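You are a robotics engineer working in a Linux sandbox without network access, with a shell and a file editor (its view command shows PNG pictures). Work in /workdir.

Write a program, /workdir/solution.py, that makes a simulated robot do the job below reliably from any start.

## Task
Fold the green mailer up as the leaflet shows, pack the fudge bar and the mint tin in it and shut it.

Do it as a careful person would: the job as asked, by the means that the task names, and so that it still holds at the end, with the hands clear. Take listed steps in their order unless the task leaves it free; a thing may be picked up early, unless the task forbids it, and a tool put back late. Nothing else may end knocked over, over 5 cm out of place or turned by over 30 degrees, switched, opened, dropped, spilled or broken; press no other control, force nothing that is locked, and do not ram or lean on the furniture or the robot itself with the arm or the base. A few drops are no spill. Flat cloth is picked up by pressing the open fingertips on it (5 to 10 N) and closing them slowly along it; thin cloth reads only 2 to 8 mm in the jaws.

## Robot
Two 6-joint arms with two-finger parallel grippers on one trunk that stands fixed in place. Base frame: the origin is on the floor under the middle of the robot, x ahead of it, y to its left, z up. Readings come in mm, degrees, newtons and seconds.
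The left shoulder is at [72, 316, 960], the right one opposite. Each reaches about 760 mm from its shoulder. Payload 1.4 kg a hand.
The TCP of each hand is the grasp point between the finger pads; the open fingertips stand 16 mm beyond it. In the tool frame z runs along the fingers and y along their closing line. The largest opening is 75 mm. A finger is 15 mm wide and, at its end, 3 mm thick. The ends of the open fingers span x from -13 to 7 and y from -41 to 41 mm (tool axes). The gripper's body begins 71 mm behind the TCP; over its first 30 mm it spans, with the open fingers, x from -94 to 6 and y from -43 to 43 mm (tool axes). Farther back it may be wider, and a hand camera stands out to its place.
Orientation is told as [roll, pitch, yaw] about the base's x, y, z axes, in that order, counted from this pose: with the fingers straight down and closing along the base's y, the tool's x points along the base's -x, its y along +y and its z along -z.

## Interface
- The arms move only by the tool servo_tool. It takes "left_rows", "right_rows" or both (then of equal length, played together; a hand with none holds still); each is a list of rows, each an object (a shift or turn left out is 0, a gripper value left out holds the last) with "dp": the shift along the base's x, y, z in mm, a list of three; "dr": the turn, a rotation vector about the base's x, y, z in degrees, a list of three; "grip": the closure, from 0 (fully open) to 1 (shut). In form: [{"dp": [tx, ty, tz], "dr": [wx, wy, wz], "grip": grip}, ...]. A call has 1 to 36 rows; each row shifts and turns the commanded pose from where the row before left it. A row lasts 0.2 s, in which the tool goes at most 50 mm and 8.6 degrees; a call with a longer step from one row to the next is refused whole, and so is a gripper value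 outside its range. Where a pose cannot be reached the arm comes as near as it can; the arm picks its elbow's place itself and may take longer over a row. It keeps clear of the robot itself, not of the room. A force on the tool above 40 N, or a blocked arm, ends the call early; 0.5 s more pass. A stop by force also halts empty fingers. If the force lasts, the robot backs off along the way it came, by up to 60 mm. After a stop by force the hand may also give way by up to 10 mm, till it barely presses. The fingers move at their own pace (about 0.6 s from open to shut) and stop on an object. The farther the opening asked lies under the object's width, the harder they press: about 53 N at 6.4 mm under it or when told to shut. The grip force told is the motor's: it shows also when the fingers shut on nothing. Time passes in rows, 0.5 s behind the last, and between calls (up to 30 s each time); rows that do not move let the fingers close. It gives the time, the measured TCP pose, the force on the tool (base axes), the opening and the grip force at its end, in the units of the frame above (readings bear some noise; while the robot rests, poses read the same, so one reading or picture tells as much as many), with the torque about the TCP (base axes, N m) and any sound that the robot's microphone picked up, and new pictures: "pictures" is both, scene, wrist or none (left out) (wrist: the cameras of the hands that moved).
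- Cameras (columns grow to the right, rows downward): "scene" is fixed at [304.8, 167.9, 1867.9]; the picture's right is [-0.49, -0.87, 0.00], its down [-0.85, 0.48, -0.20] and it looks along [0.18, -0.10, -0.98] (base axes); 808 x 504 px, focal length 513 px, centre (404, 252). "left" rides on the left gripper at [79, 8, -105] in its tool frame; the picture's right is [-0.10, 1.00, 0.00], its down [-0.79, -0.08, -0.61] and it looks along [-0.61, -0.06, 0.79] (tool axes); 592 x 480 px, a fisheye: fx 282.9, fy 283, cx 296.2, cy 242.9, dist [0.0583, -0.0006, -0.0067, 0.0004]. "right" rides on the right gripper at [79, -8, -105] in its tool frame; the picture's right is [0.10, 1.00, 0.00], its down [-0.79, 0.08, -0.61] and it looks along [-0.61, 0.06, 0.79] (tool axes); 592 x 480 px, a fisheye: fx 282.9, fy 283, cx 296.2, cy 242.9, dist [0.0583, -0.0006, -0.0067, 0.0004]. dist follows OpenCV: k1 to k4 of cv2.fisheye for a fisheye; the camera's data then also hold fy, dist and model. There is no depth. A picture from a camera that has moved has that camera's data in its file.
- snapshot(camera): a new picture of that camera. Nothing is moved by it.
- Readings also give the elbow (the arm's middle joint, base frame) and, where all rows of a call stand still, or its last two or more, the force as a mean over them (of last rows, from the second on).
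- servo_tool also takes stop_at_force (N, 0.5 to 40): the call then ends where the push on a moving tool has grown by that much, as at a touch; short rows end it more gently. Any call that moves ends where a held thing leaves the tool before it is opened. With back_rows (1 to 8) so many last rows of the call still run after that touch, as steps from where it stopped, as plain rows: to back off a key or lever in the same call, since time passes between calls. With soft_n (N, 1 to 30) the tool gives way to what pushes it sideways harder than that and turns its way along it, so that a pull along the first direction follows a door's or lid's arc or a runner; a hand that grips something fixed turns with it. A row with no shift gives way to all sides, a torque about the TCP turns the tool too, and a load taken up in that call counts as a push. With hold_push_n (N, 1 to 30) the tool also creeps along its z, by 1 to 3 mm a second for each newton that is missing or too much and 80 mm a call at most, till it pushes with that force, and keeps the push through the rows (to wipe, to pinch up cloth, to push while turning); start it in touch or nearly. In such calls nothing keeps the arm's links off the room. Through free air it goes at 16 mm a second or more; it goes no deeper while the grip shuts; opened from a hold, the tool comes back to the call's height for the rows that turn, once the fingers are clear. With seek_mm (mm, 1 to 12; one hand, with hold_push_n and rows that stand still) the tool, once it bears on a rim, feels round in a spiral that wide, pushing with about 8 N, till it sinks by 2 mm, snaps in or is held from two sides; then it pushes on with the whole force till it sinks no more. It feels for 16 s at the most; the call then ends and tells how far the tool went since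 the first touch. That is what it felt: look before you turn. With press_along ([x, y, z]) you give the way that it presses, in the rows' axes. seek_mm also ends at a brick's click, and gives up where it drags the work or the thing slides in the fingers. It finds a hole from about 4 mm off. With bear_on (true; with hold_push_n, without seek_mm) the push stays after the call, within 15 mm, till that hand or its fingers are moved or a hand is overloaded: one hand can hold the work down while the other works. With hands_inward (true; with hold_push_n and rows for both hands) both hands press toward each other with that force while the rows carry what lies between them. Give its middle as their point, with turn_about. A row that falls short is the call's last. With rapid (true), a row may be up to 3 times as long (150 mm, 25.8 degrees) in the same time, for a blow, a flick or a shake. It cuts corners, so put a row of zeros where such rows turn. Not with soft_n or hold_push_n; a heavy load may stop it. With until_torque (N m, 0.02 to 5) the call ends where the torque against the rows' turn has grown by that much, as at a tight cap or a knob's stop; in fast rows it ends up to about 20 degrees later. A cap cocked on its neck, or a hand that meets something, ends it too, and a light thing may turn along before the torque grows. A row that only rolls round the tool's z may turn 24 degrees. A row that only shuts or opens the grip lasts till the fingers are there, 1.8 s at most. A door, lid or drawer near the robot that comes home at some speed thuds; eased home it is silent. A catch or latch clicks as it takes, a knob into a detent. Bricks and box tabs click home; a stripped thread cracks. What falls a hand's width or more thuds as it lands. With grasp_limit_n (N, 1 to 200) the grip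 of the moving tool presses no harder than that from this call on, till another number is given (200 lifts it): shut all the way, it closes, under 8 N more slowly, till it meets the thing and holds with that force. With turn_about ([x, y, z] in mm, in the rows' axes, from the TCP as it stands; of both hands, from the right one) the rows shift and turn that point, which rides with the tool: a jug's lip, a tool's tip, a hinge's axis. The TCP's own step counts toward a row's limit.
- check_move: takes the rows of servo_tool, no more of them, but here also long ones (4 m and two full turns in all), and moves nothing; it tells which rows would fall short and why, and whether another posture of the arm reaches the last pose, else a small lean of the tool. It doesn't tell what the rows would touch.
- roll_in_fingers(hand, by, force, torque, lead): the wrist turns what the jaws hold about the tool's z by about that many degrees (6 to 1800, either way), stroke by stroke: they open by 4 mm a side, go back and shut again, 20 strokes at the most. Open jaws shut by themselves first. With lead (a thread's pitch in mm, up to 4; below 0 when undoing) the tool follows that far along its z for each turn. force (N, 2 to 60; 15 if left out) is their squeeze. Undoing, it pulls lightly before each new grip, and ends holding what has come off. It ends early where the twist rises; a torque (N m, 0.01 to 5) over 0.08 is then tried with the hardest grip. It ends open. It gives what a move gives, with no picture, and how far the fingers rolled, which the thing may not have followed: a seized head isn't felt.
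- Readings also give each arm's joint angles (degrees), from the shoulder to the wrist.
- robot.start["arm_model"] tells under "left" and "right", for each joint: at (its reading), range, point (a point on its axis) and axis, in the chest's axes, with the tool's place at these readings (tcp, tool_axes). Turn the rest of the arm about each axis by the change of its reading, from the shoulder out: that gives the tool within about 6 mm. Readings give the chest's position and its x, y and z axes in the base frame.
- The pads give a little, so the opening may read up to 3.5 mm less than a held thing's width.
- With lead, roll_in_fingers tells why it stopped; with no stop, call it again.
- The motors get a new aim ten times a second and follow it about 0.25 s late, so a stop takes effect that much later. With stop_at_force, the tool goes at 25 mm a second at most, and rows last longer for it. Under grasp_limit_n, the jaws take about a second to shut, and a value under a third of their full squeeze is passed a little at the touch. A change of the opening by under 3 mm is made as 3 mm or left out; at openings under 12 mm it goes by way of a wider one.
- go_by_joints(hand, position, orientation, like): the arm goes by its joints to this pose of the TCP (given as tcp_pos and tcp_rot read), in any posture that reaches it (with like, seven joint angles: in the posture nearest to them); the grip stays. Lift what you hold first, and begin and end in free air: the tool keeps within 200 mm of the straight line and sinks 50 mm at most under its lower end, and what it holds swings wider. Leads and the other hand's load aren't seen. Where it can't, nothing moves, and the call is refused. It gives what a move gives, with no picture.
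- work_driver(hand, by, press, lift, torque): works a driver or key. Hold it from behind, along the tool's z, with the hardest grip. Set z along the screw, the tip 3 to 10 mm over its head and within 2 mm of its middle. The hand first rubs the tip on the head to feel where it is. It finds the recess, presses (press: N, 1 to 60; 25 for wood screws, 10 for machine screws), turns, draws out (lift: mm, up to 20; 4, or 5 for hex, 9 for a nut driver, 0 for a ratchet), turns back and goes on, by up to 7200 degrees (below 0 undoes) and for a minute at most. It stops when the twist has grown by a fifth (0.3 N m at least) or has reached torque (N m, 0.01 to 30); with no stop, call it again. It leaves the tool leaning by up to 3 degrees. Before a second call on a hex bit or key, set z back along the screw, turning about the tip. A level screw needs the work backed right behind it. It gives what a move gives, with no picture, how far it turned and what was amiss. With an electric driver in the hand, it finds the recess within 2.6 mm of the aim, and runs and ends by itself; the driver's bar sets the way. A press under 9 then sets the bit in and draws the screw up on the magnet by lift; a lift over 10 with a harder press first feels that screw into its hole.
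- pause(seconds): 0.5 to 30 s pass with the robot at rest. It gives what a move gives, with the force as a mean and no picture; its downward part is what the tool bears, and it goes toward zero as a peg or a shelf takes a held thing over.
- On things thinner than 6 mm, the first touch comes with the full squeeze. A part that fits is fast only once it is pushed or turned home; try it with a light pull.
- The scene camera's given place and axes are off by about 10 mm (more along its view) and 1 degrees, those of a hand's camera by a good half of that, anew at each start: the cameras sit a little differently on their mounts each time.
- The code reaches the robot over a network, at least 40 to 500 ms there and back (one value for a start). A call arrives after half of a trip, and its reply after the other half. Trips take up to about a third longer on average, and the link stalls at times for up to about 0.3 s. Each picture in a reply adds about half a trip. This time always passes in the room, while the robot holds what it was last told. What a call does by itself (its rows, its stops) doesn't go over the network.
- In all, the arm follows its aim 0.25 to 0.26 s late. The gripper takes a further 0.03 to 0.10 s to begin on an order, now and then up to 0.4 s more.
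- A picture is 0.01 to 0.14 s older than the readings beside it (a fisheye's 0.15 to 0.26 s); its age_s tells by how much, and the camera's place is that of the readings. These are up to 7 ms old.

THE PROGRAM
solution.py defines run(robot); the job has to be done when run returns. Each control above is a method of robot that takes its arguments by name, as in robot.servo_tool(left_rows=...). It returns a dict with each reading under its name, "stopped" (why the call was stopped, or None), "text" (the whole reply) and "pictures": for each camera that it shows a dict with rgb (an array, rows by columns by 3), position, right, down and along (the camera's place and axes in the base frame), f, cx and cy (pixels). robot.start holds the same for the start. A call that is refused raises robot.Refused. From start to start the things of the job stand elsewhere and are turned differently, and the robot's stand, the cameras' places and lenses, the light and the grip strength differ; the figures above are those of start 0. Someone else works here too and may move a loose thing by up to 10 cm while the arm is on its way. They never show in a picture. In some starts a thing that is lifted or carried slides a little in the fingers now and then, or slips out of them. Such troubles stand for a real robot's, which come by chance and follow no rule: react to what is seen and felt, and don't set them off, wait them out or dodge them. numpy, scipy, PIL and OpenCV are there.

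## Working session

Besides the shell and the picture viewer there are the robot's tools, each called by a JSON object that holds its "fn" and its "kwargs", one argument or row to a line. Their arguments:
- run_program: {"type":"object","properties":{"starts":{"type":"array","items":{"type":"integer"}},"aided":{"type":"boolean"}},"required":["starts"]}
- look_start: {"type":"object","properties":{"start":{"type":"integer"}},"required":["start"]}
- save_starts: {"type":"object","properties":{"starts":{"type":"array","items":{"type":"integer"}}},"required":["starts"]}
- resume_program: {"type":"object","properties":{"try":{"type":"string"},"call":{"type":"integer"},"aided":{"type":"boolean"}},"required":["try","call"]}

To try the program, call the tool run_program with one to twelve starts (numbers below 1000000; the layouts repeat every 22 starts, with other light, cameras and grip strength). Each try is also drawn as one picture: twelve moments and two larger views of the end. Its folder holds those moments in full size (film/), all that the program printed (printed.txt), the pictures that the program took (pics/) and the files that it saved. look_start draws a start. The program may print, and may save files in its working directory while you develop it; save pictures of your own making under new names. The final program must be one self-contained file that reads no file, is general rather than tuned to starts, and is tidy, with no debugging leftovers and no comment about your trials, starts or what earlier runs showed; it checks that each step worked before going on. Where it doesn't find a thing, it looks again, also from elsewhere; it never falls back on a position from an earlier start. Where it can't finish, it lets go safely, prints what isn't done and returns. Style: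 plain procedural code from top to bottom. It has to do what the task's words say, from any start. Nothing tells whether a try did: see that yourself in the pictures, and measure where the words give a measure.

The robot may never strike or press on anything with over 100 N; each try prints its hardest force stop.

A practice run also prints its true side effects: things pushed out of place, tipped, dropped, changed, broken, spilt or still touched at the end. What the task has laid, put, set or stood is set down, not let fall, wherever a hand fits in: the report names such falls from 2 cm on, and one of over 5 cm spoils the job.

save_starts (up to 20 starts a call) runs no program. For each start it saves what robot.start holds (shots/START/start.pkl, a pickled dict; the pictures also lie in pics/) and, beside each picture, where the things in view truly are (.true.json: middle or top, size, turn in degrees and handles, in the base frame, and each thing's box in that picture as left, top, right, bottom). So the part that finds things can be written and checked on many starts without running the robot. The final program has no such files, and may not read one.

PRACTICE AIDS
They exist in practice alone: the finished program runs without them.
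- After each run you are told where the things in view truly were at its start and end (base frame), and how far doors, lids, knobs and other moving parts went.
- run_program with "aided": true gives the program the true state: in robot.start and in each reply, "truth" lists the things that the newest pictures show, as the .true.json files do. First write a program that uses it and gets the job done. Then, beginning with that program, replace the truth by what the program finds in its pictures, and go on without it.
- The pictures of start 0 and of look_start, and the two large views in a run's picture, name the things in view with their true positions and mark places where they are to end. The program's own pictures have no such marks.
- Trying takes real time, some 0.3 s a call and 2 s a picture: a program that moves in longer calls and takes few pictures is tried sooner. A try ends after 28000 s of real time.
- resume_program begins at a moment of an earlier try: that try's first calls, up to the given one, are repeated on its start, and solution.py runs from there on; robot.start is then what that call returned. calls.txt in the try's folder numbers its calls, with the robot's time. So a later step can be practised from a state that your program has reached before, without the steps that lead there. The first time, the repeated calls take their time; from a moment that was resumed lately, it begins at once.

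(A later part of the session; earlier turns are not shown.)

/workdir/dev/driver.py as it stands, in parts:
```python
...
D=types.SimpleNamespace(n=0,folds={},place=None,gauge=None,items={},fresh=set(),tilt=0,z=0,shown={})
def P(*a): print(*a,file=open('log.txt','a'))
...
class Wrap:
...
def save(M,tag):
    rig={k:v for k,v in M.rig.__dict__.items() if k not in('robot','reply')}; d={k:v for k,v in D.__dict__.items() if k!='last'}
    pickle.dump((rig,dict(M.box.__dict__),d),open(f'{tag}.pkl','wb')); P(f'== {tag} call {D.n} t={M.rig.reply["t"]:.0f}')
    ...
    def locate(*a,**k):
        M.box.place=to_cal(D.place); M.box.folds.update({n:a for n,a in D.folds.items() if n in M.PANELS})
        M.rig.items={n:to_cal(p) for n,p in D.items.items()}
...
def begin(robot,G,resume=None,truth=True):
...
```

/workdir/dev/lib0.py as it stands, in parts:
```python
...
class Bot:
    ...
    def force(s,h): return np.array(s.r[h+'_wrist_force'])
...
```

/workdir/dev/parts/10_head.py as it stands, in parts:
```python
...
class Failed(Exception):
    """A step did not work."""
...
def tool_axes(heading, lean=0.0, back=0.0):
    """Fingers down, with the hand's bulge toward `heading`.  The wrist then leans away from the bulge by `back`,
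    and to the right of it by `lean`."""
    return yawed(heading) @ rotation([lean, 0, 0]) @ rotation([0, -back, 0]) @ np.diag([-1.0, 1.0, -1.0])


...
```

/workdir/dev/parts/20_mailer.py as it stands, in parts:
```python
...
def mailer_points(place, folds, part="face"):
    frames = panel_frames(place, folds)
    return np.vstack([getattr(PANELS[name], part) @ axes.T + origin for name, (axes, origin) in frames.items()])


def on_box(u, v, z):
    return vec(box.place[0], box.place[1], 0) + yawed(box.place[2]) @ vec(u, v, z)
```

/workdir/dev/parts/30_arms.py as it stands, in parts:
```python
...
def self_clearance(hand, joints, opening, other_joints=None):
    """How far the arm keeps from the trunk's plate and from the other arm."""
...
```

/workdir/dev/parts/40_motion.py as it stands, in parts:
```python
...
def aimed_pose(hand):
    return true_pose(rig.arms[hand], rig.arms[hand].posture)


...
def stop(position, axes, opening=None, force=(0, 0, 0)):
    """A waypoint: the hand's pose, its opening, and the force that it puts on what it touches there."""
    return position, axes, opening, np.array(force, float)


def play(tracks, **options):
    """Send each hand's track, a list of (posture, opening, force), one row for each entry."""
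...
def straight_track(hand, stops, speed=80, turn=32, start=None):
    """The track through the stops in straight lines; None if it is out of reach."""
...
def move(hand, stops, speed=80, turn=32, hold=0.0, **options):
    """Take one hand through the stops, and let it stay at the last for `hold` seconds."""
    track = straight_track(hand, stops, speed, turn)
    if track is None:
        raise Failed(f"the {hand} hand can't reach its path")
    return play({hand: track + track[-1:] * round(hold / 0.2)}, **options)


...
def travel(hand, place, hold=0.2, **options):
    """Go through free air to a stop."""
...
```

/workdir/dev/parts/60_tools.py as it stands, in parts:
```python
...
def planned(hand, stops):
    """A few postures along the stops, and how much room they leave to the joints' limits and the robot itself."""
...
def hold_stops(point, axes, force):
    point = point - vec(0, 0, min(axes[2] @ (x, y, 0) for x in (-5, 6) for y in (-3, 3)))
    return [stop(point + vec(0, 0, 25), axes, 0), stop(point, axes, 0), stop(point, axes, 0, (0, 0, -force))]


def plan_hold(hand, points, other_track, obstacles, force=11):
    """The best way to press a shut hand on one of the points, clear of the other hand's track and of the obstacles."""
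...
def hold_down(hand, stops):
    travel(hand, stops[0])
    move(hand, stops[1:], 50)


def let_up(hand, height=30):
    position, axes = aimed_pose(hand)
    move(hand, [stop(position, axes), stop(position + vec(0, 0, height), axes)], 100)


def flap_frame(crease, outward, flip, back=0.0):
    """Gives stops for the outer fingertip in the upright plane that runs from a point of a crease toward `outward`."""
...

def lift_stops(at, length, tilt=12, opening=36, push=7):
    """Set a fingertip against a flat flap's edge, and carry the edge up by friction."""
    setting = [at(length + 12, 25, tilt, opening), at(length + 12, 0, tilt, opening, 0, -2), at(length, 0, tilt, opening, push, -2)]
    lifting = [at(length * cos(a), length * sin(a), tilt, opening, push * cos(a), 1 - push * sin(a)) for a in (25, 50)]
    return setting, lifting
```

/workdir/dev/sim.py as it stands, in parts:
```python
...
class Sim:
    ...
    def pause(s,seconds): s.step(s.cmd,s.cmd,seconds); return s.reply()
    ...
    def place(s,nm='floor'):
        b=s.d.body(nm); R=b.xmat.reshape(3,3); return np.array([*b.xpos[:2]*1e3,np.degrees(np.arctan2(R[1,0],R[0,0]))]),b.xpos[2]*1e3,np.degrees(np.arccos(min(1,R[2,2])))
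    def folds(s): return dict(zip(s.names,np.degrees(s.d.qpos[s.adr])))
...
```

View /workdir/start0/pics/000_scene.png

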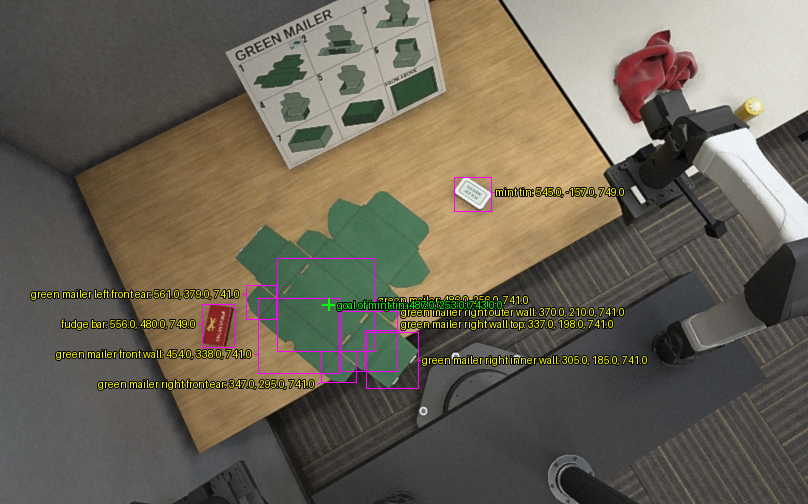

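```bash
cd /workdir; cat dev/sim.py | head -150; ls *.png runs/027_start4 runs/013_start19 2>/dev/null | head -60
```

```text
"""own mujoco stand-in for the robot (no pictures)"""
import sys,os,json,pickle,types,glob; sys.path.insert(0,'/workdir/dev')
import numpy as np, mujoco, cv2
from scipy.spatial.transform import Rotation as Rot
def build(extra=()):
    M=types.ModuleType('main'); exec(compile(''.join(open(f).read() for f in sorted(glob.glob('/workdir/dev/parts/*.py'))),'main','exec'),M.__dict__); return M
f3=lambda v:' '.join('%.6g'%x for x in np.ravel(v))
def quat(R): x,y,z,w=Rot.from_matrix(R).as_quat(); return f3([w,x,y,z])
KP=np.array([80,80,80,40,15,15.]); KD=np.array([5,5,5,1.5,.6,.4]); FR=np.array([.35,.45,.35,.08,.06,.04])
class Sim:
    class Refused(Exception): pass
    def __init__(s,M,n=10,place=None,folds=None,items=None,mu=1.,mucard=.8,k=1.,frac=.6,edge=200,seed=0):
        s.M=M; st=pickle.load(open(f'/workdir/shots/{n}/start.pkl','rb')); T={t['name']:t for t in json.load(open(f'/workdir/shots/{n}/pics/000_scene.true.json'))['things']}
        s.start=st; M.rig.robot=s; s.arm={h:M.load_arm(h) for h in M.HANDS}; s.frac=frac
        pl=lambda t:[*t['centre'][:2],t['yaw']]
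        place=pl(T['green mailer']) if place is None else place
        items=items or {k_:pl(T[k_]) if k_ in T else [400,d,0] for k_,d in(('fudge bar',450),('mint tin',-450))}
        mesh=[];
        def mg(name,P,extra=''): mesh.append(f'<mesh name="{name}" vertex="{f3(np.array(P)/1e3)}"/>'); return f'<geom name="{name}" type="mesh" mesh="{name}" {extra}/>'
        def panel(nm):
            p=M.PANELS[nm]; o=p.outline; lo,hi=o.min(0),o.max(0); ar=cv2.contourArea(o[:,:2].astype(np.float32)); ex=f'mass="{ar*.5e-6}" friction="{mucard}" contype="1" conaffinity="1" rgba=".2 .6 .35 1"'
            g=f'<geom name="{nm}" type="box" pos="{f3((lo+hi)/2e3)}" size="{f3((hi-lo)[:2]/2e3)} .0015" {ex}/>' if len(o)==4 else mg(nm,np.r_[o+[0,0,1.5],o-[0,0,1.5]],ex)
            if p.parent:
                L=np.ptp(o@p.axis); j=f'<joint name="{nm}" pos="{f3(p.pivot/1e3)}" axis="{f3(p.axis)}" range="0 140" stiffness="{k*L*.016e-3*57.3}" damping="{L*2e-5}" armature="2e-5" solreflimit=".004 1" solimplimit=".99 .999 .001"/>'
                hd=f'<body name="{nm}">'+j
            else: hd=f'<body name="{nm}" pos="{place[0]/1e3} {place[1]/1e3} 0" euler="0 0 {place[2]}"><freejoint name="floor"/>'
            return hd+g+''.join(panel(c) for c in M.PANELS if M.PANELS[c].parent==nm)+'</body>'
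        def arm(h):
            a=s.arm[h]; x=''; ct='contype="2" conaffinity="1"'; tcp=a.tip-16*a.tool[:,2]; ms=[.5,1.4,1.,.4,.35,.6]
            for i in range(6):
                com=(a.points[i]+(a.points[i+1] if i<5 else tcp))/2e3
                x+=f'<body name="{h}{i}" gravcomp="1"><inertial pos="{f3(com)}" mass="{ms[i]}" diaginertia="{f3([ms[i]*.003]*3)}"/><joint name="{h}{i}" pos="{f3(a.points[i]/1e3)}" axis="{f3(a.axes[i])}" damping="{KD[i]}" armature="{.03 if i<3 else .003}" frictionloss="{FR[i]}" solimpfriction=".99 .999 .001"/>'
                if i<5: x+=''.join(f'<geom name="{h[0]}link{i}_{j}" type="sphere" pos="{f3(c/1e3)}" size="{(r-8)/1e3}" {ct} rgba=".9 .9 .9 1"/>' for j,(c,l,r) in enumerate(zip(a.centres,a.links,a.radii)) if l==i)
            cy=-8*M.SIDE[h]; col=f'{ct} friction="{mu}" rgba="{".3 .3 .6" if h=="left" else ".6 .3 .3"} 1"'
            x+=f'<body name="{h}tool" gravcomp="1" pos="{f3(tcp/1e3)}" quat="{quat(a.tool)}"><inertial pos="-.04 0 -.08" mass=".1" diaginertia="1e-4 1e-4 1e-4"/>'
            x+=f'<geom name="{h[0]}plate" type="box" pos="-.047 0 -.071" size=".053 .048 .014" {col}/><geom name="{h[0]}motor" type="cylinder" pos="-.044 0 -.135" size=".031 .055" {col}/><geom name="{h[0]}mbox" type="box" pos="-.085 0 -.1" size=".016 .026 .016" {col}/>'
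            x+=f'<geom name="{h[0]}bar" type="capsule" fromto="-.01 0 -.12 .075 {cy/1e3} -.12" size=".009" {col}/><geom name="{h[0]}cam" type="sphere" pos=".087 {cy/1e3} -.116" size=".018" {col}/>'
            for g in(-1,1):
                sec=[(16,-5,3,3),(0,-18,5,3),(-22,-40,12,4),(-35,-60,17,4),(-47,-94,21,8),(-57,-94,25,12)]; P=lambda z,x0,t,t2:[(6,0,z),(6,g*t,z),(x0,0,z),(x0,g*t2,z)]
                x+=f'<body name="{h}f{g}" gravcomp="1"><inertial pos="0 0 -.03" mass=".05" diaginertia="2e-5 2e-5 2e-5"/><joint name="{h}f{g}" type="slide" axis="0 {g} 0" range="0 .0375" damping="60" armature=".5"/>'
                x+=''.join(mg(f'{h[0]}f{g:+d}_{j}',P(*sec[j])+P(*sec[j+1]),col+' condim="4"') for j in range(5))+'</body>'
            return x+'</body>'*7
        body=panel('floor')+arm('left')+arm('right')
        for nm,L in(('fudge bar',85),('mint tin',76)): p=items[nm]; body+=f'<body name="{nm}" pos="{p[0]/1e3} {p[1]/1e3} {.009+(p[3]/1e3 if len(p)>3 else 0)}" euler="0 0 {p[2]}"><freejoint name="{nm}"/><geom name="{nm}" type="box" size="{L/2e3} .024 .009" mass=".05" contype="1" conaffinity="1" rgba="{".8 .1 .1" if L>80 else "1 1 1"} 1"/></body>'
        eq=''.join(f'<joint joint1="{h}f1" joint2="{h}f-1" solref=".004 1" solimp=".99 .999 .001"/>' for h in M.HANDS)
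        ex=''.join(f'<exclude body1="{h} outer" body2="{h} inner"/><exclude body1="floor" body2="{h} inner"/>' for h in M.HANDS)
        act=''.join(''.join(f'<position joint="{h}{i}" kp="{KP[i]}"/>' for i in range(6))+f'<position joint="{h}f1" kp="16000" forcerange="-90 90"/>' for h in M.HANDS)
        s.m=m=mujoco.MjModel.from_xml_string(f'<mujoco><option timestep=".002" cone="elliptic" impratio="10" integrator="implicitfast"><flag multiccd="enable"/></option><default><geom solref=".004 1" solimp=".98 .999 .0005"/></default><asset>{"".join(mesh)}</asset><worldbody><geom name="table" type="box" pos="{edge/1e3+.35} 0 -.02" size=".35 .7 .02" friction="{mu}" rgba=".85 .7 .45 1"/>{body}</worldbody><equality>{eq}</equality><contact>{ex}</contact><actuator>{act}</actuator></mujoco>')
        s.d=d=mujoco.MjData(m); s.names=[n_ for n_ in M.PANELS if n_!='floor']; s.adr=np.array([m.joint(n_).qposadr[0] for n_ in s.names]); s.jid=np.array([m.joint(n_).id for n_ in s.names])
        s.ja={h:m.joint(h+'0').qposadr[0] for h in M.HANDS}; s.cmd={h:s.arm[h].zero.copy() for h in M.HANDS}; s.open={h:75. for h in M.HANDS}; s.gc=dict(s.open); s.lock=set(); s.t=0
        for i,h in enumerate(M.HANDS): d.qpos[s.ja[h]+6:s.ja[h]+8]=.0375; d.ctrl[7*i+6]=.0375
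        for n_,a in (folds or {}).items(): i=s.adr[s.names.index(n_)]; d.qpos[i]=m.qpos_spring[i]=np.radians(a)
        s.peak=np.zeros(len(s.names)); s.touch={}; s.frames=[]; s.sound=''; s.film=None; s.step(s.cmd,s.cmd,.4); s.start=dict(st,**s.reply())
    def step(s,a,b,T):
        m,d,M=s.m,s.d,s.M; n=round(T/.02)
        for j in range(n):
            for i,h in enumerate(M.HANDS):
                d.ctrl[7*i:7*i+6]=np.radians(a[h]+(b[h]-a[h])*(j+1)/n-s.arm[h].zero)
                s.gc[h]+=np.clip((s.open[h] if s.open[h]>0 else -8)-s.gc[h],-2.5,2.5); d.ctrl[7*i+6]=s.gc[h]/2e3
            mujoco.mj_step(m,d,10); q=np.degrees(d.qpos[s.adr]); r=np.degrees(m.qpos_spring[s.adr])
            r=np.maximum(r,(s.frac-.03)*(q-11)); r+=np.maximum(0,s.frac*q-r)*.02/4*(q>20); r=np.minimum(r,q+22)
            for h in M.HANDS:
                i=[s.names.index(f'{h} {x}') for x in('outer','top','inner')]
                if h not in s.lock and q[i[0]]>80:
                    R=d.body('floor').xmat.reshape(3,3); bi=d.body(h+' inner'); e=R.T@(bi.xpos+bi.xmat.reshape(3,3)@[M.SIDE[h]*.225,0,.0015]-d.body('floor').xpos)*1e3
                    if abs(e[0])>85 and e[2]<8: s.lock.add(h); s.sound+=' sound: a click'; m.jnt_stiffness[s.jid[i]]=3
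                if h in s.lock: r[i]=90
            m.qpos_spring[s.adr]=np.radians(r); s.peak=np.maximum(s.peak,q)
            if j%2==0:
                f=np.zeros(6)
                for ci,(g1,g2) in enumerate(d.contact.geom):
                    if (m.geom_contype[g1]==2)!=(m.geom_contype[g2]==2):
                        if m.geom_contype[g2]==2: g1,g2=g2,g1
                        mujoco.mj_contactForce(m,d,ci,f); key=m.geom(g1).name+'>'+short(m.geom(g2).name); s.touch[key]=max(s.touch.get(key,0),f[0])
        s.t+=T
    def q(s,h): return s.arm[h].zero+np.degrees(s.d.qpos[s.ja[h]:s.ja[h]+6])
    def servo_tool(s,left_rows=None,right_rows=None,grasp_limit_n=None,**k):
        M=s.M; rows={h:r for h,r in (('left',left_rows),('right',right_rows)) if r}; s.sound=''; s.guard=99
        for h in rows:
            if grasp_limit_n: s.m.actuator_forcerange[7*M.HANDS.index(h)+6]=[-2*min(45,grasp_limit_n),90]
        for i in range(len(next(iter(rows.values())))):
            old=dict(s.cmd)
            for h,R in rows.items():
                row=R[i]; assert np.linalg.norm(row['dp'])<=50 and np.linalg.norm(row['dr'])<=8.6,row
                p,Q=M.model_pose(s.arm[h],s.cmd[h]); Q2=M.rotation(row['dr'])@Q
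                s.cmd[h]=M.solve_joints(s.arm[h],(p+row['dp']+16*(Q2[:,2]-Q[:,2]),Q2),s.cmd[h]) if np.abs(row['dp']+row['dr']).max()>1e-6 else s.cmd[h]
                if s.cmd[h] is None: s.cmd[h]=old[h]; s.sound+=' LIMIT'
                if 'grip' in row: s.open[h]=75*(1-row['grip'])
            s.step(old,s.cmd,.2)
            for h in rows: s.guard=min(s.guard,M.self_clearance(h,s.cmd[h],s.open[h],s.cmd[M.OTHER[h]]))
            if s.film and s.film[0]<=s.t<=s.film[1] and round(s.t/.2)%s.film[2]==0: s.shot()
        s.step(s.cmd,s.cmd,.6); return s.reply()
    def pause(s,seconds): s.step(s.cmd,s.cmd,seconds); return s.reply()
    def snapshot(s,camera): return s.reply()
    def place(s,nm='floor'):
        b=s.d.body(nm); R=b.xmat.reshape(3,3); return np.array([*b.xpos[:2]*1e3,np.degrees(np.arctan2(R[1,0],R[0,0]))]),b.xpos[2]*1e3,np.degrees(np.arccos(min(1,R[2,2])))
    def folds(s): return dict(zip(s.names,np.degrees(s.d.qpos[s.adr])))
    def reply(s):
        r={'stopped':None,'text':s.sound,'pictures':{},'t':s.t}
        for h in s.M.HANDS:
            q=s.q(h); r[h+'_joint angles']=np.insert(q,2,0); r[h+'_width']=s.d.qpos[s.ja[h]+6]*2e3; r[h+'_wrist_force']=np.zeros(3)
        return r
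    def shot(s,views=None,W=330,H=260):
        m,d=s.m,s.d; (x,y,yaw),_,_=s.place(); out=[]
        for (az,el,dist,*c) in views or s.views:
            Y=s.M.yawed(yaw); c=np.array([x,y,0])+Y@(c or [0,0,60]); f=-Y@s.M.yawed(az)@[np.cos(np.radians(el)),0,np.sin(np.radians(el))]; r=np.cross(f,[0,0,1]); r/=np.linalg.norm(r); dn=np.cross(f,r)
            u,v=np.meshgrid(np.arange(W)-W/2,np.arange(H)-H/2); V=f+(u[...,None]*r+v[...,None]*dn)/(W*1.5); V/=np.linalg.norm(V,axis=-1,keepdims=True)
            gid=np.zeros(W*H,np.int32); dd=np.zeros(W*H); nn=np.zeros(W*H*3); mujoco.mj_multiRay(m,d,(c-f*dist)/1e3,V.ravel(),None,1,-1,gid,dd,nn,W*H,3.)
            L=np.array([.3,.5,.81]); im=m.geom_rgba[gid,:3]*(.62+.38*nn.reshape(-1,3)@L)[:,None]; im[gid<0]=.85; im=im.reshape(H,W,3); g=m.geom_bodyid[gid].reshape(H,W)
            im[1:,1:][(g[1:,1:]!=g[:-1,1:])|(g[1:,1:]!=g[1:,:-1])]*=.4; im=(im[...,::-1]*255).astype(np.uint8).copy(); cv2.putText(im,'%.1f'%s.t,(3,14),0,.45,(0,0,0)); out.append(im)
        s.frames+=out
    views=[(-60,25,620)]
    def save(s,fn='/tmp/s.png',cols=4):
        F=s.frames+[s.frames[0]*0]*(-len(s.frames)%cols); cv2.imwrite(fn,np.vstack([np.hstack(F[i:i+cols]) for i in range(0,len(F),cols)]))
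def short(n): return {'floor':'floor','table':'table','front':'F','back':'B','lid':'L','tuck':'T'}.get(n) or ''.join(w[0] for w in n.split())
def setup(M,S,noise=0,verbose=True,seed=0,shots=False):
    """wire the program to the stand-in: truth instead of vision, log after each call"""
    rng=np.random.default_rng(seed); M.rig.robot=S; M.rig.reply=S.start; M.rig.arms={h:M.load_arm(h) for h in M.HANDS}; M.rig.fixtures=np.zeros((0,3)); M.rig.items={}
    for a in M.rig.arms.values(): a.shift=rng.normal(0,noise,3)*[1,1,.7]
    def locate(*a,**k):
        M.box.place=S.place()[0]; M.box.folds=S.folds()
    M.locate=locate; locate(); play=M.play
    def logged(tracks,**k):
        S.touch={}; S.peak*=0; before=S.folds(); r=play(tracks,**k); fr=sys._getframe(1)
        while fr.f_code.co_name in('move','travel','set_opening','rest'): fr=fr.f_back
        p,z,tl=S.place(); F=S.folds()
        if verbose: print('%.0f %s:%d'%(S.t,fr.f_code.co_name,fr.f_lineno),*['%s e%s w%.0f'%(h[0],','.join('%.0f'%x for x in (M.pose_now(h)[0]-M.aimed_pose(h)[0])@M.yawed(p[2])),M.width_now(h)) for h in tracks],'box%.0f,%.0f,%.0f'%tuple(p)+('/z%.0f,t%.0f'%(z,tl) if tl>1 or z>1 else ''),
            *[f'{short(n)}={F[n]:.0f}'+(f'^{pk:.0f}' if pk>max(F[n],before[n])+3 else '') for n,pk in zip(S.names,S.peak) if abs(F[n]-before[n])>1.5 or pk>before[n]+4],'|',*[f'{k_}:{v:.0f}' for k_,v in S.touch.items() if v>.3],S.sound,'GUARD%.0f'%S.guard if S.guard<4 else '')
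        if shots: S.shot()
        return r
    M.play=logged
runs/013_start19:
calls.txt
film
film.png
log.txt
pics
printed.txt
solution.py

runs/027_start4:
calls.txt
film
film.png
lifted.pkl
log.txt
pics
printed.txt
program.py
solution.py
```

```bash
cd /workdir; cat runs/027_start4/solution.py
```

```text
import sys; sys.path.insert(0,'/workdir/dev')
from driver import *
def run(robot):
  M=begin(robot,globals(),'020_start4/slid')
  h,o='left','right'; yaw=box.place[2]; out=yaw-90; flip=-1 if cos(out+90)<0 else 1
  u=25*np.sign(cos(yaw))*-1; L=FRONT_EDGE+FLOOR_V
  for F,t0,co in ((10,6,1.1),(18,10,0),(18,6,1.1)):
    P('TRIAL',F,t0,co); locate()
    at=flap_frame(on_box(u,FLOOR_V,0),out,flip)
    setting=[at(L+10,25,t0,50),at(L+10,0,t0,50,0,-3),at(L,0,t0,50,4,-4),at(L,0,t0,50,F,-4)]
    lifting=[at(L*cos(a),L*sin(a)+.5,t0-co*a,50,F*cos(a)+2*sin(a),2*cos(a)-F*sin(a)) for a in (6,12,16,20,24,28,32,36)]
    tr,room=planned(h,setting+lifting)
    if F==10:
        hs,sc=plan_hold(o,[on_box(u,105,3)],tr,np.zeros((0,3)),20); P(room,sc,hs[1][1][:,2]); hold_down(o,hs)
    hold=lambda s:stop(*hs[1][:3],hs[2][3]-.5*s[3]*vec(1,1,0))
    travel(h,setting[0]); move(h,setting[1:2],60); move(h,setting[2:3],40); move_both({h:setting[3:],o:[hold(setting[3])]},40)
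    for l in lifting:
        move_both({h:[l],o:[hold(l)]},80)
        if D.folds['back']<3.5: break
    move_both({h:[stop(*l[:3]),at(L+15,95,10,50)],o:hs[2:]},120); locate()
    if box.folds['back']>7: save(M,'lifted'); return
```

```bash
cd /workdir; python3 - <<'E'
s=open('dev/parts/60_tools.py').read()
i=s.index('def lift_stops')
s=s[:i]+'''def work(hand, stops, speed=80, turn=32, hold=0.0):
    """Take a hand through the stops while the other one, which holds the mailer down, leans against its push."""
    track, other = straight_track(hand, stops, speed, turn), rig.arms[OTHER[hand]]
    if track is None:
        raise Failed(f"the {hand} hand can't reach its path")
    track += track[-1:] * round(hold / 0.2)
    bracing = [(other.posture, other.opening, vec(*-0.5 * force[:2], other.force[2])) for _, _, force in track]
    return play({hand: track, OTHER[hand]: bracing})


def lift_stops(at, length, angle, push=10):
    """Set a fingertip against a flat flap's edge, carry the edge up by friction, and let it go."""
    stops = [at(length + 12, 25, 6, 50), at(length + 12, 0, 6, 50, 0, -3), at(length, 0, 6, 50, 4, -4),
             at(length, 0, 6, 50, push, -4)]
    for a in np.linspace(0, angle, 7)[1:]:
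        stops.append(at(length * cos(a), length * sin(a) + 0.5, 6 - a, 50, push * cos(a) + 2 * sin(a), 2 * cos(a) - push * sin(a)))
    return stops + [stop(*stops[-1][:3]), at(length + 15, length * sin(angle), 10, 50)]


def lift_edge(hand, stops):
    travel(hand, stops[0])
    move(hand, stops[1:2], 60, hold=0.2)
    work(hand, stops[2:4], 40, hold=0.2)
    work(hand, stops[4:], 90)


def pushing(at, angle, radius, force=0.0, tilt=50, down=0.0):
    """The stop at which shut fingers bear on the back of a flap that stands at `angle`."""
    return at(radius * cos(angle) + 4 * sin(angle), radius * sin(angle) - 3 * cos(angle) + 1.5, tilt, 0,
              force * sin(angle), force * cos(angle) - down)


'''
open('dev/parts/60_tools.py','w').write(s)
E
cat > solution.py <<'E'
import sys; sys.path.insert(0,'/workdir/dev')
from driver import *
def run(robot):
    M=begin(robot,globals(),'020_start4/slid')
    h,o='left','right'; yaw=box.place[2]; u=-25*np.sign(cos(yaw))
    stops=lift_stops(flap_frame(on_box(u,FLOOR_V,0),yaw-90,SIDE[h]),FRONT_EDGE+FLOOR_V,34)
    tr,room=planned(h,stops)
    hs,sc=plan_hold(o,[on_box(u,105,3)],tr,np.zeros((0,3)),20); P(room,sc,hs[1][1][:,2]); hold_down(o,hs)
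    lift_edge(h,stops); locate()
    if box.folds['back']<4: return
    at=flap_frame(on_box(u,-FLOOR_V,0),box.place[2]-90,SIDE[h])
    move(h,[at(WALL+20,30,50,0),at(WALL+14,3,50,0),at(WALL-15,3,50,0)],100)
    sweep=[pushing(at,a,47,5) for a in(25,45,65,85,105,125)]
    tr,room=planned(h,sweep+[pushing(at,141,47)])
    obs=np.vstack([mailer_points(box.place,dict(box.folds,front=a)) for a in(90,120,141)]); obs=obs[obs[:,2]>35]
    hs,sc=plan_hold(o,[on_box(u,5,3),on_box(u,15,3)],tr,obs,18); P(room,sc,hs[1][1][:,2])
    let_up(o); move(o,hs[:1]); move(o,hs[1:],50); locate()
    save(M,'under')
    at=flap_frame(on_box(u,-FLOOR_V,0),box.place[2]-90,SIDE[h])
    for a in(25,45,65,85,105): work(h,[pushing(at,a,47,4)],80)
    for f,t in((5,0),(5,6),(15,0),(15,6),(15,20)):
        work(h,[pushing(at,125,47,5),pushing(at,141,47,f)],80)
        if t: rig.reply=rig.robot.pause(seconds=t); P('pause',t,D.folds['front'])
        work(h,[pushing(at,a,47) for a in(120,95,60)],80)
    rig.reply=rig.robot.pause(seconds=20); P(D.folds['front'])
    move(h,[at(70,70,45,0)]); let_up(o); locate(); save(M,'front')
E
```

```text
(no output)
```

{"fn": "resume_program", "kwargs": {
  "try": "020_start4",
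  "call": 63,
  "aided": true
}}

```text
start 4: the program ran to its end; ended at 267 s after 31 calls; force stops 0; side effects: none; picture: runs/029_start4/film.png
truly, at the start (base frame, mm): green mailer middle [424.0, 114.0, 741.0], turned 94.0 degrees; fudge bar middle [496.0, 361.0, 749.0], turned 72.0 degrees; green mailer inside top [420.0, 114.0, 743.0], turned 94.0 degrees; mint tin middle [425.0, -365.0, 749.0], turned 31.0 degrees; chocolate mousse middle [300.0, -650.0, 769.0], turned -90.0 degrees; green mailer right inner wall middle [409.0, 308.0, 741.0], turned to 0.0 degrees (shut 90.0, open 0.0); green mailer right wall top middle [412.0, 274.0, 741.0], turned to 0.0 degrees (shut 90.0, open 0.0); green mailer right back ear middle [329.0, 223.0, 741.0], turned to 0.0 degrees (shut 90.0, open 0.0); green mailer right lid wing middle [241.0, 207.0, 741.0], turned to 0.0 degrees (shut 90.0, open 0.0); pistachio mousse middle [300.0, -725.0, 769.0], turned -90.0 degrees; green mailer right outer wall middle [414.0, 239.0, 741.0], turned to 0.0 degrees (shut 90.0, open 0.0); green mailer right front ear middle [502.0, 235.0, 741.0], turned to -0.0 degrees (shut 90.0, open 0.0); raspberry mousse middle [300.0, -800.0, 769.0], turned -90.0 degrees; red napkin middle [491.0, -750.0, 762.0], its own corners [[414.0, -772.0, 745.0], [484.0, -844.0, 741.0], [566.0, -836.0, 772.0], [409.0, -635.0, 744.0]], 18% lying open; green mailer lid middle [250.0, 102.0, 741.0], turned to -0.0 degrees (shut 90.0, open 0.0)
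truly, at the end (base frame, mm): green mailer middle [401.0, 58.0, 748.0], turned 174.0 degrees; fudge bar middle [496.0, 361.0, 749.0], turned 72.0 degrees; green mailer inside top [400.0, 54.0, 749.0], turned 174.0 degrees; mint tin middle [425.0, -365.0, 749.0], turned 31.0 degrees; green mailer front wall middle [407.0, 114.0, 785.0], turned to 82.5 degrees (shut 90.0, open 0.0); green mailer back wall middle [391.0, -29.0, 742.0], turned to 6.3 degrees (shut 90.0, open 0.0); green mailer right outer wall middle [277.0, 71.0, 748.0], turned to 0.0 degrees (shut 90.0, open 0.0); green mailer right front ear middle [293.0, 127.0, 784.0], turned to -1.0 degrees (shut 90.0, open 0.0); green mailer right back ear middle [277.0, -15.0, 742.0], turned to 0.0 degrees (shut 90.0, open 0.0); green mailer right wall top middle [242.0, 75.0, 748.0], turned to -0.0 degrees (shut 90.0, open 0.0); green mailer left outer wall middle [525.0, 44.0, 748.0], turned to -0.0 degrees (shut 90.0, open 0.0); green mailer left front ear middle [521.0, 102.0, 784.0], turned to -1.0 degrees (shut 90.0, open 0.0); green mailer left back ear middle [506.0, -40.0, 742.0], turned to 0.0 degrees (shut 90.0, open 0.0); green mailer lid middle [382.0, -115.0, 742.0], turned to 0.2 degrees (shut 90.0, open 0.0); green mailer right inner wall middle [208.0, 79.0, 748.0], turned to 0.0 degrees (shut 90.0, open 0.0); green mailer right lid wing middle [277.0, -104.0, 742.0], turned to 0.1 degrees (shut 90.0, open 0.0)
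truly, parts that move: green mailer right inner wall turns from 90 (shut) to 0 (open) degrees: 0 at the start, 0 to 0 on the way, 0 at the end; green mailer right wall top turns from 90 (shut) to 0 (open) degrees: 0 at the start, 0 to 0 on the way, -0 at the end; green mailer right back ear turns from 90 (shut) to 0 (open) degrees: 0 at the start, 0 to 0 on the way, 0 at the end; green mailer right lid wing turns from 90 (shut) to 0 (open) degrees: 0 at the start, 0 to 0.1 on the way, 0.1 at the end; green mailer right outer wall turns from 90 (shut) to 0 (open) degrees: 0 at the start, 0 to 0.7 on the way, 0 at the end; green mailer right front ear turns from 90 (shut) to 0 (open) degrees: -0 at the start, -8.5 to -0 on the way, -1 at the end; green mailer lid turns from 90 (shut) to 0 (open) degrees: -0 at the start, -0 to 0.6 on the way, 0.2 at the end; green mailer back wall turns from 90 (shut) to 0 (open) degrees: -0 at the start, -0 to 6.3 on the way, 6.3 at the end
```

```bash
cd /workdir; cat runs/$(ls runs | tail -1)/log.txt | cut -c1-200
```

```text
22.87771166759154 26.65 [-0.1  0.4 -0.9]
64 hold_down:822 r @26,107,33 e1,2,2 F1,1,1 w0 
65 hold_down:823 r @27,111,1 e2,6,-5 F-1,2,18 w0 
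66 lift_edge:863 l @26,-107,29 e1,-0,1 F1,-1,0 w50 
67 lift_edge:864 l @26,-107,3 e1,0,1 F0,-1,5 w50 
68 work:850 l @28,-91,4 e3,4,1 F0,-7,1 w50 r @27,109,1 e2,4,-5 F1,7,16 w0 
69 work:850 l @25,-109,101 e0,1,-2 F2,-0,-1 w50 r @27,110,0 e2,5,-5 F0,3,17 w0 box401,58,174/z6,t5 B=5 
70 run:12 l @22,-110,4 e-3,-6,1 F-4,-5,0 w0 
77.19224416245959 26.631088636641714 [-0.1  0.4 -0.9]
71 let_up:828 r @26,106,34 e1,1,-1 F-0,0,-2 w0 
72 run:17 r @26,17,33 e1,2,3 F2,1,0 w0 
73 run:17 r @25,19,1 e0,4,-4 F1,2,16 w0 box401,59,174/z1,t0 F=14 
== under call 73 t=176
74 work:850 l @23,-105,15 e-2,-4,-4 F-3,-5,-6 w0 r @26,19,1 e1,3,-4 F1,4,17 w0 box401,58,174/z1,t1 F=20 
75 work:850 l @23,-94,30 e-2,-1,-3 F-2,-5,-3 w0 r @26,19,1 e2,3,-4 F2,6,17 w0 box401,59,174 F=40 
76 work:850 l @22,-83,40 e-3,-3,-3 F-2,-5,-2 w0 r @26,18,2 e1,2,-3 F1,2,15 w0 F=54 
77 work:850 l @23,-72,40 e-2,-8,-8 F-3,-6,-2 w0 r @27,19,1 e2,3,-4 F-1,1,16 w0 F=67 
78 work:850 l @23,-55,39 e-2,-7,-8 F-3,-6,-3 w0 r @27,19,1 e2,3,-4 F-1,3,16 w0 F=92 
79 work:850 l @24,-30,30 e-1,-8,-3 F-1,-7,6 w0 r @26,19,1 e1,3,-4 F1,3,16 w0 F=135 
80 work:850 l @26,-84,39 e1,-0,-1 F7,1,2 w0 r @26,19,1 e1,3,-5 F2,3,17 w0 F=70 
81 work:850 l @28,-32,27 e3,-9,-6 F-0,-8,5 w0 r @27,19,2 e2,3,-4 F-2,-0,16 w0 rfe=-3 F=136 lfe=-3 
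pause 6 136.3
83 work:850 l @26,-84,38 e1,-0,-3 F2,1,1 w0 r @26,19,1 e1,3,-4 F0,3,16 w0 box401,58,174 rfe=-1 F=80 lfe=-1 
84 work:850 l @29,-29,26 e4,-7,-7 F-4,-9,8 w0 r @26,18,2 e1,2,-3 F0,6,14 w0 rfe=-8 F=140 lfe=-8 
85 work:850 l @25,-83,40 e-0,1,-1 F6,2,2 w0 r @26,19,1 e1,3,-4 F-2,2,18 w0 rfe=-1 F=82 lfe=-1 
86 work:850 l @29,-30,26 e4,-8,-7 F2,-9,8 w0 r @26,19,2 e1,3,-4 F-2,3,15 w0 rfe=-7 F=139 lfe=-7 
pause 6 138.8
88 work:850 l @25,-83,39 e-0,1,-2 F2,1,2 w0 r @26,19,1 e1,3,-4 F0,2,17 w0 rfe=-1 F=82 lfe=-1 
89 work:850 l @28,-29,27 e3,-7,-7 F-1,-10,9 w0 r @27,18,2 e2,2,-3 F-4,3,15 w0 rfe=-7 F=139 lfe=-7 
pause 20 139.0
91 work:850 l @25,-83,39 e-0,1,-1 F5,2,2 w0 r @26,19,1 e1,3,-5 F-1,2,15 w0 rfe=-1 F=83 lfe=-1 
82.6
93 run:26 l @26,-123,67 e1,3,-3 F-4,-0,-1 w0 
94 let_up:828 r @27,16,34 e2,-0,-1 F3,3,-0 w0 box401,58,174/z7,t6 
== front call 94 t=267
```

```bash
cd /workdir
cat > solution.py <<'E'
import sys; sys.path.insert(0,'/workdir/dev')
from driver import *
def run(robot):
    M=begin(robot,globals(),'029_start4/front')
    h,o='left','right'; yaw=box.place[2]; u=-25*np.sign(cos(yaw)); box.folds['back']=7
    at=flap_frame(on_box(u,FLOOR_V,0),yaw+90,SIDE[o]); L=TUCK_EDGE-FLOOR_V
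    sweep=[at(L+20,35,50,0),at(L+14,3,50,0),at(L-20,3,50,0)]+[pushing(at,a,r,260/r) for a,r in((15,205),(35,200),(55,185),(70,150),(80,90),(90,50),(105,50))]
    P(planned(o,sweep)[1])
    travel(o,sweep[0]) if 0 else move(o,[stop(aimed_pose(o)[0]+vec(0,0,60),aimed_pose(o)[1])]); travel(o,sweep[0])
    hs=hold_stops(on_box(u,-22,3),tool_axes(yaw-90+90*SIDE[h],SIDE[h]*28),18)
    up=stop(hs[1][0]-75*hs[1][1][:,2],hs[1][1],0)
    move(h,[at_ for at_ in [stop(aimed_pose(h)[0]+vec(0,0,25),aimed_pose(h)[1]),stop(hs[1][0]+vec(0,0,90),hs[1][1],0),hs[0]]]); move(h,hs[1:],50)
    move(o,sweep[1:3],80)
    for s in sweep[3:]: work(o,[s],120)
    work(o,[pushing(at,122,50,5,down=1)],60); work(o,[pushing(at,127,50,5,down=2)],60)
    P('guard',self_clearance(o,rig.arms[o].aim,0))
    save(M,'b125')
    move(h,[stop(*hs[1][:3]),stop(hs[1][0]+vec(0,0,25),hs[1][1])],80)
    move(h,[stop(on_box(u,-75,70),hs[1][1]),stop(on_box(u,-190,90),hs[1][1])],120)
    move(o,[pushing(at,141,50,6,down=6)],60,hold=4)
    move(o,[pushing(at,a,50) for a in(120,95,70)]+[at(70,45,50,0)],80)
    locate(); save(M,'back')
E
```

```text
(no output)
```

{"fn": "resume_program", "kwargs": {
  "try": "029_start4",
  "call": 94,
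  "aided": true
}}

```text
start 4: the program ran to its end; ended at 310 s after 18 calls; force stops 0; side effects: none; picture: runs/030_start4/film.png
truly, at the start (base frame, mm): green mailer middle [424.0, 114.0, 741.0], turned 94.0 degrees; fudge bar middle [496.0, 361.0, 749.0], turned 72.0 degrees; green mailer inside top [420.0, 114.0, 743.0], turned 94.0 degrees; mint tin middle [425.0, -365.0, 749.0], turned 31.0 degrees; chocolate mousse middle [300.0, -650.0, 769.0], turned -90.0 degrees; green mailer right inner wall middle [409.0, 308.0, 741.0], turned to 0.0 degrees (shut 90.0, open 0.0); green mailer right wall top middle [412.0, 274.0, 741.0], turned to 0.0 degrees (shut 90.0, open 0.0); green mailer right back ear middle [329.0, 223.0, 741.0], turned to 0.0 degrees (shut 90.0, open 0.0); green mailer right lid wing middle [241.0, 207.0, 741.0], turned to 0.0 degrees (shut 90.0, open 0.0); pistachio mousse middle [300.0, -725.0, 769.0], turned -90.0 degrees; green mailer right outer wall middle [414.0, 239.0, 741.0], turned to 0.0 degrees (shut 90.0, open 0.0); green mailer right front ear middle [502.0, 235.0, 741.0], turned to -0.0 degrees (shut 90.0, open 0.0); raspberry mousse middle [300.0, -800.0, 769.0], turned -90.0 degrees; red napkin middle [491.0, -750.0, 762.0], its own corners [[414.0, -772.0, 745.0], [484.0, -844.0, 741.0], [566.0, -836.0, 772.0], [409.0, -635.0, 744.0]], 18% lying open; green mailer lid middle [250.0, 102.0, 741.0], turned to -0.0 degrees (shut 90.0, open 0.0)
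truly, at the end (base frame, mm): green mailer middle [413.0, 107.0, 742.0], turned 171.0 degrees; fudge bar middle [496.0, 361.0, 749.0], turned 72.0 degrees; green mailer inside top [412.0, 103.0, 743.0], turned 171.0 degrees; mint tin middle [425.0, -365.0, 749.0], turned 31.0 degrees; green mailer lid middle [396.0, -2.0, 847.0], turned to 0.2 degrees (shut 90.0, open 0.0); green mailer front wall middle [423.0, 175.0, 770.0], turned to 66.5 degrees (shut 90.0, open 0.0); green mailer back wall middle [402.0, 37.0, 770.0], turned to 62.9 degrees (shut 90.0, open 0.0); green mailer right lid wing middle [292.0, 14.0, 847.0], turned to 0.1 degrees (shut 90.0, open 0.0); green mailer right front ear middle [310.0, 192.0, 769.0], turned to -1.0 degrees (shut 90.0, open 0.0); green mailer tuck flap middle [390.0, -39.0, 920.0], turned to 0.2 degrees (shut 90.0, open 0.0); green mailer right back ear middle [288.0, 55.0, 768.0], turned to 0.0 degrees (shut 90.0, open 0.0); green mailer left lid wing middle [500.0, -18.0, 847.0], turned to 0.1 degrees (shut 90.0, open 0.0); green mailer left back ear middle [516.0, 20.0, 768.0], turned to 0.0 degrees (shut 90.0, open 0.0); green mailer left front ear middle [537.0, 158.0, 769.0], turned to -1.0 degrees (shut 90.0, open 0.0); green mailer right outer wall middle [289.0, 126.0, 742.0], turned to 0.0 degrees (shut 90.0, open 0.0); green mailer right wall top middle [255.0, 131.0, 742.0], turned to -0.0 degrees (shut 90.0, open 0.0)
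truly, parts that move: green mailer right inner wall turns from 90 (shut) to 0 (open) degrees: 0 at the start, 0 to 0 on the way, 0 at the end; green mailer right wall top turns from 90 (shut) to 0 (open) degrees: 0 at the start, 0 to 0 on the way, -0 at the end; green mailer right back ear turns from 90 (shut) to 0 (open) degrees: 0 at the start, 0 to 0 on the way, 0 at the end; green mailer right lid wing turns from 90 (shut) to 0 (open) degrees: 0 at the start, 0 to 0.1 on the way, 0.1 at the end; green mailer right outer wall turns from 90 (shut) to 0 (open) degrees: 0 at the start, 0 to 0.7 on the way, 0 at the end; green mailer right front ear turns from 90 (shut) to 0 (open) degrees: -0 at the start, -8.5 to -0 on the way, -1 at the end; green mailer lid turns from 90 (shut) to 0 (open) degrees: -0 at the start, -1.7 to 13.5 on the way, 0.2 at the end; green mailer tuck flap turns from 90 (shut) to 0 (open) degrees: -0 at the start, -0 to 3.2 on the way, 0.2 at the end
```

```bash
cd /workdir; cat runs/$(ls runs | tail -1)/log.txt | cut -c1-200; tail -5 runs/$(ls runs | tail -1)/printed.txt
```

```text
81.31935830070574
95 run:9 r @26,15,93 e1,0,-2 F0,1,-0 w0 
96 run:9 r @25,307,38 e0,-0,3 F-1,0,2 w0 
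97 run:12 l @24,-21,31 e-1,1,2 F1,-1,1 w0 box401,58,174/z2,t2 
98 run:12 l @23,-24,3 e-2,-2,-1 F1,-2,16 w0 box401,58,174 B=7 F=67 
99 run:13 r @27,270,2 e2,3,-1 F-2,1,-1 w0 
100 work:850 r @23,258,52 e-2,2,1 F-2,1,-1 w0 l @24,-23,3 e-1,-1,-1 F0,-1,18 w0 L=4 B=17 
101 work:850 r @23,224,113 e-2,1,-1 F-1,0,-5 w0 l @24,-23,3 e-1,-1,-1 F-1,-1,16 w0 L=11 B=29 T=3 
102 work:850 r @27,167,150 e2,2,-1 F1,3,-2 w0 l @24,-23,3 e-1,-1,-1 F-3,-1,16 w0 L=13 B=46 
103 work:850 r @26,108,162 e1,-4,21 F2,4,5 w0 l @24,-23,3 e-1,-1,-1 F0,-1,16 w0 B=65 T=1 
104 work:850 r @26,74,97 e1,-2,7 F0,4,1 w0 l @24,-23,4 e-1,-1,-1 F-0,-1,14 w0 L=6 B=79 
105 work:850 r @30,55,63 e5,-5,12 F0,3,2 w0 l @24,-23,3 e-1,-1,-1 F-1,-3,15 w0 L=1 B=93 
106 work:850 r @30,42,61 e5,-6,10 F2,4,3 w0 l @24,-23,3 e-1,-1,-1 F-0,-3,14 w0 B=106 
107 work:850 r @30,29,50 e5,-5,5 F3,4,4 w0 l @24,-23,4 e-1,-1,-1 F-1,-2,15 w0 B=121 
108 work:850 r @29,27,46 e4,-3,3 F1,2,4 w0 l @24,-23,4 e-1,-1,-1 F-1,-2,16 w0 L=-2 B=125 
guard 48.66242263113146
== b125 call 108 t=296
109 run:18 l @26,-23,28 e1,-1,-2 F-5,1,-2 w0 box408,98,170/z1,t0 L=0 B=77 
110 run:19 l @25,-189,90 e0,1,-0 F4,1,1 w0 box411,104,170 B=70 
111 run:20 r @39,34,3 e14,14,-32 F1,1,1 w0 box411,105,170 B=67 
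112 run:21 r @24,126,43 e-1,-1,-2 F-1,-2,-1 w0 box413,107,171/z1,t0 B=63 
== back call 112 t=310
```

```bash
cd /workdir
cat > solution.py <<'E'
import sys; sys.path.insert(0,'/workdir/dev')
from driver import *
def run(robot):
    M=begin(robot,globals(),'029_start4/under')
    h,o='left','right'; yaw=box.place[2]; u=-25*np.sign(cos(yaw))
    fr=flap_frame(on_box(u,-FLOOR_V,0),yaw-90,SIDE[h]); at=flap_frame(on_box(u,FLOOR_V,0),yaw+90,SIDE[o]); L=TUCK_EDGE-FLOOR_V
    work(h,[pushing(fr,a,47,5) for a in(25,45)]+[fr(75,25,50,0),fr(75,70,50,0)],100)
    let_up(o,70)
    sweep=[at(L+20,35,50,0),at(L+14,3,50,0),at(L-20,3,50,0)]+[pushing(at,a,r,260/r) for a,r in((15,205),(35,200),(55,185),(68,150),(78,90),(90,48),(105,48),(122,48))]
    travel(o,sweep[0])
    hs=hold_stops(on_box(u,-45,3),tool_axes(yaw-90+90*SIDE[h],SIDE[h]*50),18)
    move(h,[stop(hs[1][0]+vec(0,0,60),hs[1][1],0),hs[0]]); move(h,hs[1:],50)
    move(o,sweep[1:3],80)
    work(o,sweep[3:],120)
    work(o,[pushing(at,141,48,9,down=2)],60,hold=5)
    P('guard',self_clearance(o,rig.arms[o].aim,0))
    work(o,[pushing(at,a,48) for a in(120,95,72)]+[at(90,40,50,0)],100)
    move(h,[stop(*hs[1][:3]),stop(hs[1][0]+vec(0,0,50),hs[1][1]),fr(95,50,50,0)],100)
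    locate(); save(M,'back')
    fr=flap_frame(on_box(u,-FLOOR_V,0),box.place[2]-90,SIDE[h])
    hs=hold_stops(on_box(u,10,3),tool_axes(box.place[2]+90+90*SIDE[o],SIDE[o]*4),18)
    travel(o,stop(hs[1][0]+vec(0,0,250),hs[1][1],0)); move(o,hs[:1],150); move(o,hs[1:],50)
    move(h,[fr(WALL+14,3,55,0),fr(WALL-15,3,55,0)],100)
    work(h,[pushing(fr,a,47,5,55) for a in(25,45,65,85,105,122)],100)
    P('guard',self_clearance(h,rig.arms[h].aim,0))
    work(h,[pushing(fr,141,47,9,55,2)],60,hold=5)
    P('guard',self_clearance(h,rig.arms[h].aim,0))
    work(h,[pushing(fr,a,47,0,55) for a in(120,95,70)]+[fr(70,60,50,0)],100)
    locate(); save(M,'walls')
E
```

```text
(no output)
```

{"fn": "resume_program", "kwargs": {
  "try": "029_start4",
  "call": 73,
  "aided": true
}}

```text
start 4: the program crashed; ended at 212 s after 10 calls; force stops 0; side effects: none; picture: runs/031_start4/film.png
truly, at the start (base frame, mm): green mailer middle [424.0, 114.0, 741.0], turned 94.0 degrees; fudge bar middle [496.0, 361.0, 749.0], turned 72.0 degrees; green mailer inside top [420.0, 114.0, 743.0], turned 94.0 degrees; mint tin middle [425.0, -365.0, 749.0], turned 31.0 degrees; chocolate mousse middle [300.0, -650.0, 769.0], turned -90.0 degrees; green mailer right inner wall middle [409.0, 308.0, 741.0], turned to 0.0 degrees (shut 90.0, open 0.0); green mailer right wall top middle [412.0, 274.0, 741.0], turned to 0.0 degrees (shut 90.0, open 0.0); green mailer right back ear middle [329.0, 223.0, 741.0], turned to 0.0 degrees (shut 90.0, open 0.0); green mailer right lid wing middle [241.0, 207.0, 741.0], turned to 0.0 degrees (shut 90.0, open 0.0); pistachio mousse middle [300.0, -725.0, 769.0], turned -90.0 degrees; green mailer right outer wall middle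 [414.0, 239.0, 741.0], turned to 0.0 degrees (shut 90.0, open 0.0); green mailer right front ear middle [502.0, 235.0, 741.0], turned to -0.0 degrees (shut 90.0, open 0.0); raspberry mousse middle [300.0, -800.0, 769.0], turned -90.0 degrees; red napkin middle [491.0, -750.0, 762.0], its own corners [[414.0, -772.0, 745.0], [484.0, -844.0, 741.0], [566.0, -836.0, 772.0], [409.0, -635.0, 744.0]], 18% lying open; green mailer lid middle [250.0, 102.0, 741.0], turned to -0.0 degrees (shut 90.0, open 0.0)
truly, at the end (base frame, mm): green mailer middle [402.0, 60.0, 741.0], turned 174.0 degrees; fudge bar middle [496.0, 361.0, 749.0], turned 72.0 degrees; green mailer inside top [401.0, 56.0, 743.0], turned 174.0 degrees; mint tin middle [425.0, -365.0, 749.0], turned 31.0 degrees; green mailer front wall middle [411.0, 146.0, 747.0], turned to 10.3 degrees (shut 90.0, open 0.0); green mailer back wall middle [395.0, -4.0, 772.0], turned to 77.2 degrees (shut 90.0, open 0.0); green mailer lid middle [393.0, -22.0, 857.0], turned to 1.0 degrees (shut 90.0, open 0.0); green mailer right front ear middle [296.0, 157.0, 747.0], turned to 0.0 degrees (shut 90.0, open 0.0); green mailer right lid wing middle [289.0, -11.0, 857.0], turned to 0.1 degrees (shut 90.0, open 0.0); green mailer right back ear middle [281.0, 8.0, 771.0], turned to -1.0 degrees (shut 90.0, open 0.0); green mailer tuck flap middle [392.0, -38.0, 938.0], turned to 1.0 degrees (shut 90.0, open 0.0); green mailer left lid wing middle [498.0, -33.0, 857.0], turned to 0.1 degrees (shut 90.0, open 0.0); green mailer left front ear middle [525.0, 134.0, 747.0], turned to 0.0 degrees (shut 90.0, open 0.0); green mailer left back ear middle [510.0, -15.0, 771.0], turned to -1.0 degrees (shut 90.0, open 0.0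); green mailer right outer wall middle [277.0, 72.0, 742.0], turned to 0.0 degrees (shut 90.0, open 0.0); green mailer right wall top middle [243.0, 76.0, 742.0], turned to -0.0 degrees (shut 90.0, open 0.0)
truly, parts that move: green mailer right inner wall turns from 90 (shut) to 0 (open) degrees: 0 at the start, 0 to 0 on the way, 0 at the end; green mailer right wall top turns from 90 (shut) to 0 (open) degrees: 0 at the start, 0 to 0 on the way, -0 at the end; green mailer right back ear turns from 90 (shut) to 0 (open) degrees: 0 at the start, -5.8 to 0 on the way, -1 at the end; green mailer right lid wing turns from 90 (shut) to 0 (open) degrees: 0 at the start, 0 to 0.1 on the way, 0.1 at the end; green mailer right outer wall turns from 90 (shut) to 0 (open) degrees: 0 at the start, 0 to 0.7 on the way, 0 at the end; green mailer right front ear turns from 90 (shut) to 0 (open) degrees: -0 at the start, -0 to -0 on the way, 0 at the end; green mailer lid turns from 90 (shut) to 0 (open) degrees: -0 at the start, -1.3 to 1 on the way, 1 at the end; green mailer tuck flap turns from 90 (shut) to 0 (open) degrees: -0 at the start, -0.1 to 1 on the way, 1 at the end
Traceback (most recent call last):
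  File "solution.py", line 22, in run
    travel(o,stop(hs[1][0]+vec(0,0,250),hs[1][1],0)); move(o,hs[:1],150); move(o,hs[1:],50)
    ~~~~~~^^^^^^^^^^^^^^^^^^^^^^^^^^^^^^^^^^^^^^^^^^
  File "main", line 430, in travel
main.Failed: the right hand finds no way to its place
```

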